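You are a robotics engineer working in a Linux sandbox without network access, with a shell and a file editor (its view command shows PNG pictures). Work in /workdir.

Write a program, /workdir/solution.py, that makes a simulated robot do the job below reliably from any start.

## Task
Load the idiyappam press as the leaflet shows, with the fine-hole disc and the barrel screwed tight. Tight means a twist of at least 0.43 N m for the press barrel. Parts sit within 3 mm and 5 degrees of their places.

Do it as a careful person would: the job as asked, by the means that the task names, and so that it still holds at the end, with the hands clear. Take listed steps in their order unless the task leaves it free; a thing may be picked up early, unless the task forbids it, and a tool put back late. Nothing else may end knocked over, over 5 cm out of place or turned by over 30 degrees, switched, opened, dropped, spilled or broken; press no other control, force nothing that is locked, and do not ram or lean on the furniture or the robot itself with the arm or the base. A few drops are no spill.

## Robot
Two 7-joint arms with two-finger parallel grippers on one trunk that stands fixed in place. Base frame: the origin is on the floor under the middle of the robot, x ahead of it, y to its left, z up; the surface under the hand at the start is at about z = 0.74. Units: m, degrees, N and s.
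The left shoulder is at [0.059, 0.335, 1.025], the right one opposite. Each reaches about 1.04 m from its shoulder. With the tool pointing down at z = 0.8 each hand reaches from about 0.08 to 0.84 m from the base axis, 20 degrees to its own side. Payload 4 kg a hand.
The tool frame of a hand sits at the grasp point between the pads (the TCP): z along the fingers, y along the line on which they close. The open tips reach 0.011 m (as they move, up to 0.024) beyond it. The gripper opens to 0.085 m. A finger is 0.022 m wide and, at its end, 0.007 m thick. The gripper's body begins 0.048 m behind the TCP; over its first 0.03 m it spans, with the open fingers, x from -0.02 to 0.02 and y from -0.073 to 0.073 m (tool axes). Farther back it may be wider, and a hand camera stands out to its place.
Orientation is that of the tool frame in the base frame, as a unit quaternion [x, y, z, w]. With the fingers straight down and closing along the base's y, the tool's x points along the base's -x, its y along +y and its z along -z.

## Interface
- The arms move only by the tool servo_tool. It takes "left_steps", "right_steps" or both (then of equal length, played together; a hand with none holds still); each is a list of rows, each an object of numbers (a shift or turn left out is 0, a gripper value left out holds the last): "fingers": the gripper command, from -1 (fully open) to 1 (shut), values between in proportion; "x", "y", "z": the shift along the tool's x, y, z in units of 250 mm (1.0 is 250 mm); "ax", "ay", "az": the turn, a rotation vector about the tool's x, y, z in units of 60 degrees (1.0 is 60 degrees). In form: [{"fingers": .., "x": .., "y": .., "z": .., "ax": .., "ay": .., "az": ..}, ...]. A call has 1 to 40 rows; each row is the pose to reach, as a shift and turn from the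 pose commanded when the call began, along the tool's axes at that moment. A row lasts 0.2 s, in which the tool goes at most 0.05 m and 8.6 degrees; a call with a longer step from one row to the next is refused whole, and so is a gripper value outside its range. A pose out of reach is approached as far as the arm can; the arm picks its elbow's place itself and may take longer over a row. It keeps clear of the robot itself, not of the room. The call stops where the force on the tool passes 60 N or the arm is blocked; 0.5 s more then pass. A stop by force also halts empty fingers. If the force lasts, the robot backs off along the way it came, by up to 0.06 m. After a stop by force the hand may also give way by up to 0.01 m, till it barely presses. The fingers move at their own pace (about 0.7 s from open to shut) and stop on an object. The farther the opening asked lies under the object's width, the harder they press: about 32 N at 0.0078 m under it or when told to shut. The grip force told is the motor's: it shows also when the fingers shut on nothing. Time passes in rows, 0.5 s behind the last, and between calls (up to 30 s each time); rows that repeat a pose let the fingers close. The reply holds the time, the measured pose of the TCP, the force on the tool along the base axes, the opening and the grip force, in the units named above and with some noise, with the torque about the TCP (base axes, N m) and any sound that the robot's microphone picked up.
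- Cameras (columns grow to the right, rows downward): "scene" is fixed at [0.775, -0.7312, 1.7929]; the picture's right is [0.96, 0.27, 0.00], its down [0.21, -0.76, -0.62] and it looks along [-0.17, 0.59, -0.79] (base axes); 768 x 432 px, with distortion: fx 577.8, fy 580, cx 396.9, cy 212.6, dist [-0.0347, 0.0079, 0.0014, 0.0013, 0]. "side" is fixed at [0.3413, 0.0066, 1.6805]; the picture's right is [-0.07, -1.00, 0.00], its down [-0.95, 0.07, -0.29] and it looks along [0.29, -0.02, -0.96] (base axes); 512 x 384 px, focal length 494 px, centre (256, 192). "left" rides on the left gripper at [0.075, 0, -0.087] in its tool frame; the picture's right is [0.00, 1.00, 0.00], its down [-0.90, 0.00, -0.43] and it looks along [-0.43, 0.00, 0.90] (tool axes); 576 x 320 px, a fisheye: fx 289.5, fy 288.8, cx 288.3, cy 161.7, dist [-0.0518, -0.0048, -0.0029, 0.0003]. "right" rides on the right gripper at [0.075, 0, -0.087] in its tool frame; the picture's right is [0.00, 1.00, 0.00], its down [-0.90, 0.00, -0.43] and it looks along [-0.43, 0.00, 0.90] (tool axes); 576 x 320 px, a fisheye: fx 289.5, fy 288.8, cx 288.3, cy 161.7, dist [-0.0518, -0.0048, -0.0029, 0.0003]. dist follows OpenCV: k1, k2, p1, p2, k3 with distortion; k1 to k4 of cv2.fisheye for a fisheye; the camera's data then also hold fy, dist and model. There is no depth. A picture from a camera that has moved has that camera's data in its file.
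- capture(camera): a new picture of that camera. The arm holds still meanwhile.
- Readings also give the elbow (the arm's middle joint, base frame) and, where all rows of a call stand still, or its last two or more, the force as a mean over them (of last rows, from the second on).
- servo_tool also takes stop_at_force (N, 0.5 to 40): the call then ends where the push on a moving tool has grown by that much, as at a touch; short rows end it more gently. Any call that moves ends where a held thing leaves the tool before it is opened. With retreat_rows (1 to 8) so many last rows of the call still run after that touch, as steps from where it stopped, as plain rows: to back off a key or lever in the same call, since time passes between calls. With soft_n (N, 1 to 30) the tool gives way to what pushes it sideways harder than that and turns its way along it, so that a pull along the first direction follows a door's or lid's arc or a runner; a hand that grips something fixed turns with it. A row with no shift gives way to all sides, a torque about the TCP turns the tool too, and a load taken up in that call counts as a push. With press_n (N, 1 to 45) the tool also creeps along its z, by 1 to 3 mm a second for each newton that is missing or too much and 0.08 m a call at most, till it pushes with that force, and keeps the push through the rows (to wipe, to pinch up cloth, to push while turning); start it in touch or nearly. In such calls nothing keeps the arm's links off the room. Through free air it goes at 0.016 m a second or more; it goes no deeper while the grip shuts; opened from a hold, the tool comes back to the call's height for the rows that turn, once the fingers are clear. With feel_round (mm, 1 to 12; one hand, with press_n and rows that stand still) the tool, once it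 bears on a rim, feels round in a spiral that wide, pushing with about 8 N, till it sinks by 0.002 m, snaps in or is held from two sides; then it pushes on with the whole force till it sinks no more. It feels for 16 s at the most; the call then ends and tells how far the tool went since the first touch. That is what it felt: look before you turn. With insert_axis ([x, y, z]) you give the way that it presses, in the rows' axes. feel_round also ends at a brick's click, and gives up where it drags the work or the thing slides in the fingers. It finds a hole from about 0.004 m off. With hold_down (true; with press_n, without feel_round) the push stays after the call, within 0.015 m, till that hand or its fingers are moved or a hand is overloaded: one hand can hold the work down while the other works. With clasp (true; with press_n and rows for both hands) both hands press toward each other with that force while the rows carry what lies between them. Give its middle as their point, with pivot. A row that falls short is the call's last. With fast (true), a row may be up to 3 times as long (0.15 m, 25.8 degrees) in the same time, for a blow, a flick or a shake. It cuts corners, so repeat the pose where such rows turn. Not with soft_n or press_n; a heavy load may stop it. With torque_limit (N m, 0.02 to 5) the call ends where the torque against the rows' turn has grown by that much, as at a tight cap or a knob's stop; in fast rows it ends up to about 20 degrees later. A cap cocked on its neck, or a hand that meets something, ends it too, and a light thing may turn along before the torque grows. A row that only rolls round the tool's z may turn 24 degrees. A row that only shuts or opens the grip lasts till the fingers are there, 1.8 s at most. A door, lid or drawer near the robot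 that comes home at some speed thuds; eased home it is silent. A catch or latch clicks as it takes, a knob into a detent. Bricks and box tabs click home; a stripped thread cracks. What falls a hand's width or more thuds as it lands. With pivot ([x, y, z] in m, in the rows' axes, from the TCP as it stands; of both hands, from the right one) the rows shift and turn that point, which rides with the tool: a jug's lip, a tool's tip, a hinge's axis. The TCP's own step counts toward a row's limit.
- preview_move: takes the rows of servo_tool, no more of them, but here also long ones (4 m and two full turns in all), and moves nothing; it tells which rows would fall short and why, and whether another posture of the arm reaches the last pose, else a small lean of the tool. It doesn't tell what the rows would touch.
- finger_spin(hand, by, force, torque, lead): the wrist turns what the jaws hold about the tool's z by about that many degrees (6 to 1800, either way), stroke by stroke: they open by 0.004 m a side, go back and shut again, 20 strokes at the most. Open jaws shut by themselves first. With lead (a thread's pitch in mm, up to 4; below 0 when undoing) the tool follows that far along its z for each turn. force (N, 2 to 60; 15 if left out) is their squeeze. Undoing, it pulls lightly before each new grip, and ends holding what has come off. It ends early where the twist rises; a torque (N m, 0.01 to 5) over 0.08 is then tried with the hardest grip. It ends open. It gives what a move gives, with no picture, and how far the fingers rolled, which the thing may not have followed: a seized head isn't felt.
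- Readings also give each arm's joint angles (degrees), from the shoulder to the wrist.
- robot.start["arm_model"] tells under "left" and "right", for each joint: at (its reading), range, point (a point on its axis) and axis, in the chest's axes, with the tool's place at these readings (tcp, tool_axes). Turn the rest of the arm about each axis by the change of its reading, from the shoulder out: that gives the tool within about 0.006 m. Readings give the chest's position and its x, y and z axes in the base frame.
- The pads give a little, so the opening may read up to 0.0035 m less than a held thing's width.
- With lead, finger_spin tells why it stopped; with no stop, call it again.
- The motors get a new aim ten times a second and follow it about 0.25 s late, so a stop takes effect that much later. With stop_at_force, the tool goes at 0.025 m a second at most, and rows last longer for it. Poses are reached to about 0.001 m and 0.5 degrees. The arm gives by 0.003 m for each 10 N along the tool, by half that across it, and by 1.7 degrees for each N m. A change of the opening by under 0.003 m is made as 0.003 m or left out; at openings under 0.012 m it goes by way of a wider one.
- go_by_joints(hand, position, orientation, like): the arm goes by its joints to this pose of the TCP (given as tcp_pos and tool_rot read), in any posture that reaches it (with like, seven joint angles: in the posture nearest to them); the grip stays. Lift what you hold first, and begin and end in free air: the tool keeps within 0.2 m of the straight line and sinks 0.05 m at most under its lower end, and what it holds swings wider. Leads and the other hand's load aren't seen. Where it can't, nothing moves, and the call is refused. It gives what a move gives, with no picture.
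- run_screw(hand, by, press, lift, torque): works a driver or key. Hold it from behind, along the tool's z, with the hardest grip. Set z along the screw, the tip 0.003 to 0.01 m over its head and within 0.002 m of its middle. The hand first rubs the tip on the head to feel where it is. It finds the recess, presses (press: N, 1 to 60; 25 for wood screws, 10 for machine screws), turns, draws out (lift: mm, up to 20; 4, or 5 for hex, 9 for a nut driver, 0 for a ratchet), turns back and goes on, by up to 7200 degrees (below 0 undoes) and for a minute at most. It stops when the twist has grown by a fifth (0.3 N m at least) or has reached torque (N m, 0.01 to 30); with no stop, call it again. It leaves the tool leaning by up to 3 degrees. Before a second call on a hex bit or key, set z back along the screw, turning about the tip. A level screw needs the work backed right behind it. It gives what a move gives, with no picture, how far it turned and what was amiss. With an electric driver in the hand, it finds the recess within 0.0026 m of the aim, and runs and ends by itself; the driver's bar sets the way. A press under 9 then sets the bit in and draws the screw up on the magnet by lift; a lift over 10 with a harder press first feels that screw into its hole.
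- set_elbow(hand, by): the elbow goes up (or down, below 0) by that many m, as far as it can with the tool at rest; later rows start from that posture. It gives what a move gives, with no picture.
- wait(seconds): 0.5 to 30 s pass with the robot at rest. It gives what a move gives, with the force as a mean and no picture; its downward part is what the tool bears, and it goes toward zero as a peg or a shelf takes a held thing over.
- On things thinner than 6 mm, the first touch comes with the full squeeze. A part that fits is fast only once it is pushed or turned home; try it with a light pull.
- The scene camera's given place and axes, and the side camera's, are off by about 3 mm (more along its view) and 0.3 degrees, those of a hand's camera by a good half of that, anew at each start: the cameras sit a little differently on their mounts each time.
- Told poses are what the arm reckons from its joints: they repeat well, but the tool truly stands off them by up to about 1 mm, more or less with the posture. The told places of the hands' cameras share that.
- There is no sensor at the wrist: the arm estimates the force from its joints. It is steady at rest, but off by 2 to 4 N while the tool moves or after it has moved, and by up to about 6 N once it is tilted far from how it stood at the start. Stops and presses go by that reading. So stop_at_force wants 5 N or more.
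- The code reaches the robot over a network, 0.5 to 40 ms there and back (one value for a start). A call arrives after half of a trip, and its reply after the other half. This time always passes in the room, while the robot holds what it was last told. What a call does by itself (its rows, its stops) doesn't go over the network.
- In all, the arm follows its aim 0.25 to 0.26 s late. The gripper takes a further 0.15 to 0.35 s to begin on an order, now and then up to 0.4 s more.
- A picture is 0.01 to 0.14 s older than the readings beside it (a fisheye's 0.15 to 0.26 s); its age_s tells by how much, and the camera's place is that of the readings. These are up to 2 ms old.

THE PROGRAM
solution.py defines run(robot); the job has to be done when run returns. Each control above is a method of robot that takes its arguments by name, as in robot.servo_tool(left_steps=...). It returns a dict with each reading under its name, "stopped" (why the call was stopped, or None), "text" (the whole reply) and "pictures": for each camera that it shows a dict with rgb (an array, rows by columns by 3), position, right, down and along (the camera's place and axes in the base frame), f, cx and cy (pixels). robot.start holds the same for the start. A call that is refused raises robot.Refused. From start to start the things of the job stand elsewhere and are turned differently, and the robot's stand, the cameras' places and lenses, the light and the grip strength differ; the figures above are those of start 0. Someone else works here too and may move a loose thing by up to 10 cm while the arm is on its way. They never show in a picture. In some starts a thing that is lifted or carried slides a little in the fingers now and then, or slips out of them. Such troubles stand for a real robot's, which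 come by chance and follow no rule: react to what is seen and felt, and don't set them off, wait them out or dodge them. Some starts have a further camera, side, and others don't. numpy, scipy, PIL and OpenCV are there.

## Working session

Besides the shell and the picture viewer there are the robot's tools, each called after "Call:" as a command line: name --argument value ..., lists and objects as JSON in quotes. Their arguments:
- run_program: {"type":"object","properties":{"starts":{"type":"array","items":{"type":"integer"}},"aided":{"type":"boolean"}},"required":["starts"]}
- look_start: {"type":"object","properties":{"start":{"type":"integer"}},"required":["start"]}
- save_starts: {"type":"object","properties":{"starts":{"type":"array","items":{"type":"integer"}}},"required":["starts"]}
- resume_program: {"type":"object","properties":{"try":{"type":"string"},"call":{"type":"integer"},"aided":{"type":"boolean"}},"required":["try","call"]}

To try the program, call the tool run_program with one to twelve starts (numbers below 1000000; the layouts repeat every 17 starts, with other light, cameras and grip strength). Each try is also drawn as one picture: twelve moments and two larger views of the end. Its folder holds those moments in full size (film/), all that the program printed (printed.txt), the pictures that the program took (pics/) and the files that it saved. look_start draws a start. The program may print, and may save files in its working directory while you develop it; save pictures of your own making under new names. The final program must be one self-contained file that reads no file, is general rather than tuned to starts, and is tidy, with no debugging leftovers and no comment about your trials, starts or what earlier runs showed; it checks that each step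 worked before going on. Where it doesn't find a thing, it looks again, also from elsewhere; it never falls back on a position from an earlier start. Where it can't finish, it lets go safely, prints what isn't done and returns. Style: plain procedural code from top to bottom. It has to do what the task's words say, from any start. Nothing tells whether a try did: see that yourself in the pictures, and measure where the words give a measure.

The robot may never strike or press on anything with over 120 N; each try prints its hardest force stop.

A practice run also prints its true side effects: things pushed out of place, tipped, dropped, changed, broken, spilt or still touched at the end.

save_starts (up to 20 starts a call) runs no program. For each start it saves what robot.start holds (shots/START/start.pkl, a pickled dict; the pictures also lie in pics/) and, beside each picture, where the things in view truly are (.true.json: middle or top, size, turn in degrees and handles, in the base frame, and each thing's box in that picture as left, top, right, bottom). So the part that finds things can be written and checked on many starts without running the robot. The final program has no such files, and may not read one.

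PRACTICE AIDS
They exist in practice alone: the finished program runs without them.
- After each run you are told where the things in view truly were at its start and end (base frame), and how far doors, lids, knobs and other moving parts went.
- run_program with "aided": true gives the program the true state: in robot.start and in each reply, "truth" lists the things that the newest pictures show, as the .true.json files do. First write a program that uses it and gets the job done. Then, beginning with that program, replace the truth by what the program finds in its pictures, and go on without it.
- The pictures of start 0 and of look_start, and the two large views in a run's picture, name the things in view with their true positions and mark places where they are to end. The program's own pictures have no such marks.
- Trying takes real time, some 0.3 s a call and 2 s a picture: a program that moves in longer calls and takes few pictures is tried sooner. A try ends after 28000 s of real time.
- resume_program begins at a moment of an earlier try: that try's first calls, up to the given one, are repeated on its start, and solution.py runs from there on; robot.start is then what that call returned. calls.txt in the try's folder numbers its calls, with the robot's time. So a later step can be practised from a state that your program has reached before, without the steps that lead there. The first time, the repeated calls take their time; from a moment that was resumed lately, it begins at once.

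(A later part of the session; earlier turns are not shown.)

```bash
cd /workdir/dev && awk '/^TWIST/,/^END/' ../runs/047_start124/full.txt | grep -v set_dough_gap | sed -E 's/ Mz .* E \[[^]]*\] \[[^]]*\]//' | cut -c1-215 | head -120
```

```text
TWIST 0.76
   376.8 L travel<make_way<hand_for<load [ 0.4568 -0.0122  0.885 ] [239.7   0.    0. ] err [-0.8  0.8 -0.3] [ 0.5  0.1 -0.1] gap 0.0659 0.0 F [-0.3, 1.1, 2.0]   
   379.0 L travel<make_way<hand_for<load [ 0.4568 -0.0122  0.885 ] [119.7   0.    0. ] err [0.6 0.7 0.4] [ 0.4  0.2 -0.1] gap 0.0659 0.1 F [0.8, 0.6, 0.2]   
   380.9 L travel<make_way<hand_for<load [ 0.4568 -0.0122  0.885 ] [30.  0.  0.] err [-0.4  0.3  0.3] [ 0.3  0.5 -0.1] gap 0.0659 0.0 F [0.9, 1.4, -0.4]   
   386.1 L travel<make_way<hand_for<load [0.42 0.32 0.98] [30.  0.  0.] err [-2.6  0.9 -0.4] [ 0.3  0.3 -0.1] gap 0.0659 0.0 F [-0.8, 0.6, 0.0]   
   387.0 L travel<make_way<hand_for<load [0.42 0.32 0.98] [30.  0.  0.] err [ 0.  -0.5  0.1] [ 0.3  0.3 -0.1] gap 0.0659 0.1 F [-0.2, 0.1, 0.7]   
   389.3 R travel<view<find<pick [ 0.6422 -0.2143  0.885 ] [-30.   0.   0.] err [-1.  -0.1 -1.1] [-0.  -0.3 -0.2] gap 0.0451 0.0 F [-1.4, 0.5, -1.1]   
PIC 60 call 264 view<find<pick<load
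SEEN 60 dough 0.015 [ 0.6106 -0.1969  0.7687] err [-1.4 -0.9 -1.3] foot err [-1.4 -0.9] yaw err 0.0 tilt 0.0/0 m 1.00 find<pick<load<load_dough
   391.7 R travel<pick<load<load_dough [ 0.6106 -0.1969  0.885 ] [-30.   0.   0.] err [-0.8 -1.  -0.5] [-0.  -0.3 -0.2] gap 0.0451 0.1 F [-0.2, 0.1, -0.9]   
   392.8 R travel<pick<load<load_dough [ 0.6106 -0.1969  0.8277] [-30.   0.   0.] err [-1.4 -0.8 -0.5] [-0.  -0.3 -0.2] gap 0.0451 0.2 F [0.2, -0.1, -0.8]   
   393.7 R travel<pick<load<load_dough [ 0.6106 -0.1969  0.8277] [-30.   0.   0.] err [ 0.8  0.  -0.2] [-0.   0.2  0.3] gap 0.0451 0.0 F [-1.2, -0.1, -1.0]   
PIC 61 call 269 pick<load<load_dough
UNSEEN 61 dough 0.008 [ 0.6106 -0.1969  0.7687] err [-12.4  69.1  -1.3] foot err [-12.4  69.1] yaw err 0.0 tilt 0.0/0 m 0.51 pick<load<load_dough
 393.7 call 269 hunt right dough from pick<load<load_dough
   395.0 R travel<hunt<pick<load [ 0.6106 -0.1969  0.885 ] [-30.   0.   0.] err [0.7 0.1 0.2] [-0.   0.2  0.3] gap 0.0451 0.1 F [-0.6, -1.7, -1.3]   
   396.3 R travel<hunt<pick<load [ 0.6306 -0.2269  0.97  ] [-10.   0.   0.] err [ 0.3 -0.5 -0.3] [-0.1  0.2 -0. ] gap 0.0451 0.1 F [0.7, 2.1, -2.3]   
PIC 62 call 272 hunt<pick<load<load_dough
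   397.7 R travel<hunt<pick<load [ 0.5906 -0.1369  1.    ] [-10.   0.   0.] err [ 0.3 -0.1 -0.3] [-0.1  0.2 -0.1] gap 0.0451 0.1 F [0.4, -2.2, -2.9]   
PIC 63 call 274 hunt<pick<load<load_dough
SEEN 63 dough 0.14 [ 0.6215 -0.2663  0.7693] err [-1.5 -0.3 -0.7] foot err [-1.5 -0.3] yaw err 0.0 tilt 0.0/0 m 0.92 hunt<pick<load<load_dough
   400.2 R travel<view<find<pick [ 0.6518 -0.2838  0.885 ] [-30.   0.   0.] err [ 0.7  0.1 -0.5] [-0.3  0.1  0.1] gap 0.0451 0.0 F [-0.2, -0.8, -1.7]   
PIC 64 call 276 view<find<pick<load
SEEN 64 dough 0.015 [ 0.6209 -0.266   0.7708] err [-2.1  0.   0.8] foot err [-2.1  0. ] yaw err 0.0 tilt 0.0/0 m 1.00 find<pick<load<load_dough
   401.2 R travel<pick<load<load_dough [ 0.6209 -0.266   0.885 ] [-30.   0.   0.] err [0.7 0.4 0. ] [-0.1  0.2 -0.1] gap 0.0451 0.3 F [-1.7, -2.0, -0.6]   
   402.3 R travel<pick<load<load_dough [ 0.6209 -0.266   0.8298] [-30.   0.   0.] err [ 0.4  0.2 -0.9] [-0.1  0.1  0.1] gap 0.0451 0.1 F [-0.4, -0.9, -1.0]   
PIC 65 call 279 pick<load<load_dough
SEEN 65 dough 0.008 [ 0.6206 -0.2658  0.7715] err [-2.4  0.2  1.5] foot err [-2.4  0.2] yaw err 0.0 tilt 0.0/0 m 1.00 pick<load<load_dough
   403.4 R pick<load<load_dough [ 0.6206 -0.2658  0.8275] [-30.   0.   0.] err [ 0.5 -0.4 -0.4] [-0.1  0.1  0.1] gap 0.0451 0.0 F [-0.5, -0.9, -1.5]   
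   408.5 R slide_on_dough<close_on<pick<load [ 0.6206 -0.2658  0.8232] [-30.   0.   0.] err [ 0.8  0.1 -0.9] [-0.1  0.1  0.1] gap 0.0339 0.1 F [-1.1, -1.5, -1.4]   
   409.8 R slide_on_dough<close_on<pick<load [ 0.6206 -0.2658  0.8189] [-30.   0.   0.] err [ 0.9  0.3 -0.2] [-0.1  0.1  0.1] gap 0.0339 0.1 F [-0.5, -0.7, -1.6]   
   411.3 R slide_on_dough<close_on<pick<load [ 0.6206 -0.2658  0.8145] [-30.   0.   0.] err [0.5 0.1 0.3] [-0.1  0.3  0.1] gap 0.0346 0.7 F [-1.2, -0.2, -0.6]   
   412.6 R slide_on_dough<close_on<pick<load [ 0.6206 -0.2658  0.8102] [-30.   0.   0.] err [1.2 0.3 1.9] [-0.1  0.2 -0.1] gap 0.0346 1.0 F [-1.0, -0.6, 2.0]   
   413.9 R slide_on_dough<close_on<pick<load [ 0.6206 -0.2658  0.8058] [-30.   0.   0.] err [1.4 0.4 2.6] [-0.1  0.3  0.1] gap 0.0349 2.1 F [-0.8, -0.9, 1.0]   
   415.3 R slide_on_dough<close_on<pick<load [ 0.6206 -0.2658  0.8015] [-30.   0.   0.] err [1.4 0.4 3.8] [-0.1  0.5  0.1] gap 0.0349 2.2 F [-0.4, -1.0, 4.0]   
   416.6 R slide_on_dough<close_on<pick<load [ 0.6206 -0.2658  0.7972] [-30.   0.   0.] err [1.8 0.2 5.5] [-0.1  0.5 -0. ] gap 0.0349 2.4 F [-1.1, -1.3, 5.8]   
   418.8 R fingers<slide_on_dough<close_on<pick [ 0.6206 -0.2658  0.7972] [-30.   0.   0.] err [1.8 0.2 5.9] [-0.1  0.6 -0. ] gap 0.0454 0.1 F [0.2, -0.4, -2.6]   
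   420.7 R slide_on_dough<close_on<pick<load [ 0.6206 -0.2658  0.8275] [-30.   0.   0.] err [0.5 0.2 0.2] [-0.1  0.2  0.2] gap 0.0454 0.1 F [-1.0, -1.2, -3.0]   
   425.8 R slide_on_dough<close_on<pick<load [ 0.6206 -0.2658  0.8232] [-30.   0.   0.] err [0.7 0.3 0.4] [-0.1  0.1  0.2] gap 0.0346 0.0 F [0.0, -1.3, -2.7]   
   427.1 R slide_on_dough<close_on<pick<load [ 0.6206 -0.2658  0.8189] [-30.   0.   0.] err [1.1 0.5 0.1] [-0.1  0.1  0.2] gap 0.0346 0.0 F [0.5, -1.1, -1.9]   
   428.4 R slide_on_dough<close_on<pick<load [ 0.6206 -0.2658  0.8145] [-30.   0.   0.] err [ 0.8  0.4 -0.4] [-0.1  0.1  0.2] gap 0.0346 0.1 F [0.8, -0.6, -2.1]   
   429.8 R slide_on_dough<close_on<pick<load [ 0.6206 -0.2658  0.8102] [-30.   0.   0.] err [1.  0.2 0.6] [-0.1  0.2  0.2] gap 0.0349 1.3 F [1.0, 0.8, 0.6]   
   431.1 R slide_on_dough<close_on<pick<load [ 0.6206 -0.2658  0.8058] [-30.   0.   0.] err [0.9 0.5 0.4] [-0.1  0.1  0.3] gap 0.0349 1.7 F [0.5, 0.5, 0.2]   
   432.4 R slide_on_dough<close_on<pick<load [ 0.6206 -0.2658  0.8015] [-30.   0.   0.] err [1.  0.5 0.5] [-0.1  0.2  0.2] gap 0.0349 1.7 F [-0.3, 0.6, 0.4]   
   433.7 R slide_on_dough<close_on<pick<load [ 0.6206 -0.2658  0.7972] [-30.   0.   0.] err [1.  0.5 0.7] [-0.1  0.2  0.2] gap 0.0349 1.4 F [-1.1, 0.0, 0.4]   
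   435.1 R slide_on_dough<close_on<pick<load [ 0.6206 -0.2658  0.7928] [-30.   0.   0.] err [0.7 0.4 0.9] [-0.1  0.2  0.2] gap 0.0352 2.0 F [-1.1, -0.5, 0.7]   
   436.4 R slide_on_dough<close_on<pick<load [ 0.6206 -0.2658  0.7885] [-30.   0.   0.] err [1.2 0.6 0.5] [-0.1  0.2  0.2] gap 0.0352 2.3 F [-0.1, 0.3, 1.5]   
PIC 66 call 305 still_held<still_held<take_hold<pick
HELD 66 dough True [ 0.6239 -0.2672  0.7629] err [ 0.9 -0.2 -5.1] foot err [ 1.4 -0.4] yaw err 0.0 tilt 1.2/0 m 0.89 off [-2.8 -0.8 26.1]
   438.0 R shift_held<carry<bring_over<insert [ 0.6228 -0.2655  0.8162] [-30.   -1.    0.5] err [ 0.3 -0.1  0.4] [-0.1  0.1  0.3] gap 0.0352 1.6 F [-0.4, -1.0, -2.4]   
PIC 67 call 307 still_held<still_held<shift_held<carry
HELD 67 dough True [ 0.625  -0.2673  0.7906] err [ 1.  -0.3 -5.4] foot err [ 1.1 -0.2] yaw err 0.0 tilt 0.3/1 m 0.89 off [-3.  -0.6 26. ]
   439.3 R shift_held<carry<bring_over<insert [ 0.6136 -0.2402  0.816 ] [-30.   -1.    0.7] err [0.2 0.3 0.5] [-0.   0.1  0.2] gap 0.0352 1.7 F [0.3, -0.6, -1.5]   
PIC 68 call 309 still_held<still_held<shift_held<carry
HELD 68 dough True [ 0.6159 -0.2414  0.7905] err [ 1.9 -0.4 -5.5] foot err [ 2.  -0.3] yaw err 0.0 tilt 0.2/1 m 0.89 off [-3.1 -0.3 26. ]
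   440.6 R shift_held<carry<bring_over<insert [ 0.6037 -0.2151  0.816 ] [-30.   -1.1   0.8] err [ 0.9 -0.3  0.2] [-0.1  0.2  0.1] gap 0.0352 1.5 F [-1.5, -1.5, -2.1]   
PIC 69 call 311 still_held<still_held<shift_held<carry
HELD 69 dough True [ 0.6067 -0.2169  0.7904] err [ 1.7  0.1 -5.6] foot err [1.7 0.2] yaw err 0.0 tilt 0.2/1 m 0.89 off [-3.  -0.4 25.8]
   441.8 R shift_held<carry<bring_over<insert [ 0.594  -0.1897  0.8158] [-30.   -1.    0.7] err [0.3 0.4 0.2] [-0.1  0.1  0.1] gap 0.0352 0.7 F [0.4, -2.7, -1.5]   
PIC 70 call 313 still_held<still_held<shift_held<carry
HELD 70 dough True [ 0.5962 -0.191   0.7903] err [ 1.2 -0.  -4.7] foot err [1.3 0. ] yaw err 0.0 tilt 0.2/1 m 0.89 off [-3.  -0.7 25.6]
   443.1 R shift_held<carry<bring_over<insert [ 0.5846 -0.1642  0.8157] [-30.   -1.    0.7] err [0.6 0.8 0.8] [-0.   0.2  0.1] gap 0.0352 1.2 F [0.4, -0.8, -2.1]   
PIC 71 call 315 still_held<still_held<shift_held<carry
HELD 71 dough True [ 0.5872 -0.1651  0.7904] err [ 1.2 -0.1 -5.6] foot err [ 1.3 -0. ] yaw err 0.0 tilt 0.2/1 m 0.92 off [-3.1 -0.6 26. ]
   444.3 R shift_held<carry<bring_over<insert [ 0.5748 -0.1389  0.8161] [-30.   -1.    0.7] err [ 0.5 -0.1  0.6] [-0.1  0.2  0.1] gap 0.0352 1.4 F [1.4, -1.2, -3.4]   
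PIC 72 call 317 still_held<still_held<shift_held<carry
HELD 72 dough True [ 0.5771 -0.1406  0.791 ] err [ 1.1 -0.6 -5. ] foot err [ 1.1 -0.4] yaw err 0.0 tilt 0.3/1 m 0.86 off [-2.8 -0.6 25.6]
   445.5 R shift_held<carry<bring_over<insert [ 0.5653 -0.1136  0.8157] [-30.   -0.9   0.5] err [0.6 0.9 0.8] [-0.1 -0.1  0.1] gap 0.0352 1.6 F [-0.5, -1.2, -1.9]   
PIC 73 call 319 still_held<still_held<shift_held<carry
HELD 73 dough True [ 0.5667 -0.1141  0.7918] err [-0.3 -0.1 -4.2] foot err [ 0.6 -0.7] yaw err 0.0 tilt 2.4/1 m 0.79 off [-1.9 -0.8 24.7]
   446.7 R shift_held<carry<bring_over<insert [ 0.5575 -0.0891  0.8148] [-30.   -3.    1.8] err [1.5 0.4 0.2] [-0.  -0.  -0.1] gap 0.0352 1.9 F [-1.1, -2.4, -2.1]   
   447.7 R shift_held<carry<bring_over<insert [ 0.5575 -0.0891  0.8148] [-30.   -3.    1.8] err [-0.7 -0.1  0.2] [-0.2  0.2  0.3] gap 0.0352 1.5 F [0.2, -0.6, -3.1]   
PIC 74 call 322 still_held<still_held<shift_held<carry
HELD 74 dough True [ 0.5571 -0.0898  0.7903] err [ 0.1  0.2 -3.7] foot err [0.3 0.3] yaw err 0.0 tilt 0.4/4 m 0.78 off [-2.1 -0.6 24.6]
   448.9 R shift_held<carry<bring_over<insert [ 0.5476 -0.0639  0.8147] [-30.   -3.1   1.9] err [-1.  -0.4  0.1] [-0.2  0.2  0.2] gap 0.0352 1.3 F [0.3, -0.4, -3.2]   
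PIC 75 call 324 still_held<still_held<shift_held<carry
HELD 75 dough True [ 0.5471 -0.0651  0.7901] err [ 0.1 -0.1 -3.9] foot err [0.2 0. ] yaw err 0.0 tilt 0.4/4 m 0.80 off [-2.3 -0.6 24.6]
   450.9 R shift_held<bring_over<insert<load [ 0.5474 -0.0638  0.8997] [-30.   -3.2   1.8] err [-0.7 -0.9 -0.2] [-0.2  0.4  0.3] gap 0.0352 1.8 F [-0.7, 0.1, -2.6]   
PIC 76 call 326 still_held<still_held<shift_held<bring_over
HELD 76 dough True [ 0.5462 -0.0649  0.876 ] err [ 0.2  0.1 -3. ] foot err [ 1.1 -0.2] yaw err 0.0 tilt 2.2/4 m 0.82 off [-1.  -0.6 23.5]
   452.4 R shift_held<bring_over<insert<load [ 0.5058 -0.0398  0.8985] [-30.   -4.9   2.9] err [-0.9  0.   0. ] [-0.2  0.3  0.2] gap 0.0352 1.1 F [-0.8, 0.3, -2.7]   
PIC 77 call 328 still_held<still_held<shift_held<bring_over
HELD 77 dough True [ 0.5042 -0.0402  0.8741] err [ 0.2 -0.2 -3.9] foot err [-0.4  0.3] yaw err 0.0 tilt 1.8/6 m 0.86 off [-2.  -0.9 24.3]
SEEN 77 press 0.012 [ 0.4543 -0.011   0.7935] err [-1.7  0.  -0.5] foot err [-1.7  0. ] yaw err -0.1 tilt 0.0/0 m 0.96 bring_over<insert<load<load_dough
   454.5 R bring_over<insert<load<load_dough [ 0.4544 -0.01    0.8994] [-30.   -3.3   2. ] err [-0.8 -0.3  0.7] [ 0.1 -0.1  0.1] gap 0.0352 1.8 F [0.1, -1.4, -4.1]   
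   455.4 R insert<load<load_dough [ 0.4544 -0.01    0.8994] [-30.   -3.3   2. ] err [-0.5 -0.5  0.6] [-0.  -0.2  0.1] gap 0.0352 1.2 F [0.0, -1.3, -4.1]   
   459.4 R touch_down<lower<lower<insert [ 0.4544 -0.01    0.8684] [-30.   -3.3   2. ] err [-0.3 -0.1  0.1] [-0.  -0.2  0.1] gap 0.0352 1.7 F [-2.7, -1.6, -2.2] {'stop_at_force': 5}  
LOWERED dough 0.8181
   460.3 R load<load_dough [ 0.4544 -0.01    0.8694] [-30.   -3.3   2. ] err [-0.3 -0.5  0.5] [-0.  -0.1  0.1] gap 0.0352 1.3 F [-2.7, -1.1, -3.0]   
   461.8 R fingers<release<load<load_dough [ 0.4544 -0.01    0.8694] [-30.   -3.3   2. ] err [-0.3 -0.5  0.5] [-0.  -0.1  0.1] gap 0.0429 0.1 F [-2.8, -1.1, -2.3]   
   463.3 R release<load<load_dough [ 0.4544 -0.01    0.9144] [-30.   -3.3   2. ] err [-0.7 -0.5  0.6] [-0.  -0.1  0.1] gap 0.0429 0.1 F [0.2, -1.0, -2.6]   
   464.5 R travel<view<dough_is_in<dough_is_in [ 0.4846 -0.0285  0.891 ] [-30.   0.   0.] err [-0.4 -0.6  0.4] [-0.  -0.2  0.1] gap 0.0429 0.1 F [-2.1, -0.1, -1.5]   
PIC 78 call 336 view<dough_is_in<dough_is_in<load
DOUGHIN 78 True
   467.1 R travel<view<find<pick [ 0.7357 -0.2621  0.8894] [-55.9   0.    0. ] err [-1.1 -0.4 -0.2] [-0.1 -0.2  0.4] gap 0.0749 0.1 F [-1.9, 0.8, -1.9]   
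PIC 79 call 338 view<find<pick<load
SEEN 79 plunger 0.015 [ 0.713  -0.2326  0.793 ] err [-1.  -0.6 -2. ] foot err [-1.  -0.6] yaw err 0.3 tilt 0.0/0 m 0.94 find<pick<load<load_plunger
   468.1 R travel<pick<load<load_plunger [ 0.713  -0.2326  0.885 ] [-55.7   0.    0. ] err [-1.1 -0.   0.2] [-0.3  0.   0.3] gap 0.0749 0.0 F [-0.9, -0.2, -1.9]   
   469.1 R travel<pick<load<load_plunger [ 0.713  -0.2326  0.877 ] [-55.7   0.    0. ] err [-0.9 -0.2  0.1] [-0.3 -0.1  0.3] gap 0.0749 0.0 F [-0.1, -0.6, -2.5]   
PIC 80 call 341 pick<load<load_plunger
SEEN 80 plunger 0.008 [ 0.713  -0.2324  0.7929] err [-1.  -0.4 -2.1] foot err [-1.  -0.4] yaw err 0.4 tilt 0.0/0 m 0.95 pick<load<load_plunger
   470.2 R pick<load<load_plunger [ 0.713  -0.2324  0.8739] [-55.6   0.    0. ] err [-0.7 -0.5  0.1] [-0.3  0.1  0.4] gap 0.0749 0.0 F [-0.4, 0.2, -3.0]   
   472.8 R close_on<pick<load<load_plunger [ 0.713  -0.2324  0.8269] [-55.6   0.    0. ] err [-0.7 -0.5 -0.3] [-0.3 -0.1  0.3] gap 0.0749 0.0 F [-1.0, -0.1, -0.4] {'stop_at_force': 8}  
   475.0 R fingers<close_on<pick<load [ 0.713  -0.2324  0.8269] [-55.6   0.    0. ] err [-0.6 -0.3 -0. ] [-0.3  0.1  0.4] gap 0.0419 38.3 F [-0.7, -0.8, -0.5]   
PIC 81 call 345 still_held<still_held<take_hold<pick
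HELD 81 plunger True [ 0.7117 -0.2328  0.793 ] err [-1.3  0.2 -2. ] foot err [-1.  -0.1] yaw err 0.2 tilt 0.5/0 m 0.77 off [ 0.2 -0.8 33.9]
   476.8 R shift_held<carry<bring_over<insert [ 0.713  -0.2332  0.8489] [-55.6  -0.3   0.7] err [-1.1 -0.4 -0.6] [-0.3  0.  -0. ] gap 0.0419 38.6 F [-0.8, -0.4, -4.2]   
PIC 82 call 347 still_held<still_held<shift_held<carry
HELD 82 plunger True [ 0.711  -0.2335  0.8144] err [-1.   0.5 -1.6] foot err [-1.2  0.7] yaw err 0.4 tilt 0.3/0 m 0.77 off [ 0.2 -0.8 33.9]
   478.3 R shift_held<carry<bring_over<insert [ 0.6906 -0.2116  0.8489] [-52.6   0.    0. ] err [-1.1 -0.4 -0.1] [-0.2  0.2  0.2] gap 0.0419 38.2 F [-1.1, -0.2, -6.0]   
PIC 83 call 349 still_held<still_held<shift_held<carry
HELD 83 plunger True [ 0.6891 -0.2124  0.8148] err [-0.9 -0.4 -2.2] foot err [-0.3 -0.9] yaw err -0.7 tilt 0.9/0 m 0.77 off [-0.1 -0.7 34. ]
   479.9 R shift_held<carry<bring_over<insert [ 0.6699 -0.1913  0.849 ] [-49.5  -0.5   0.7] err [-0.5 -0.1  0.7] [-0.   0.1 -0. ] gap 0.0416 38.3 F [-0.7, -1.0, -3.5]   
PIC 84 call 351 still_held<still_held<shift_held<carry
HELD 84 plunger True [ 0.6682 -0.1916  0.8158] err [-0.8  0.4 -2.2] foot err [-0.7  0.4] yaw err -0.5 tilt 0.1/1 m 0.75 off [ 0.1 -1.1 33.9]
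   481.4 R shift_held<carry<bring_over<insert [ 0.6495 -0.17    0.8489] [-46.5  -0.5   0.6] err [-0.2 -0.3  0.3] [-0.2 -0.1  0.1] gap 0.0416 38.0 F [-0.8, -1.1, -4.6]   
PIC 85 call 353 still_held<still_held<shift_held<carry
HELD 85 plunger True [ 0.6483 -0.1703  0.8151] err [-0.7 -0.3 -1.9] foot err [-0.8 -0.2] yaw err -0.6 tilt 0.2/1 m 0.75 off [ 0.  -0.8 34.1]
   483.0 R shift_held<carry<bring_over<insert [ 0.6284 -0.1492  0.8491] [-43.4  -0.6   0.6] err [-0.5  0.3  0. ] [ 0.2 -0.1  0.1] gap 0.0416 38.3 F [-1.6, -1.5, -2.8]   
PIC 86 call 355 still_held<still_held<shift_held<carry
```

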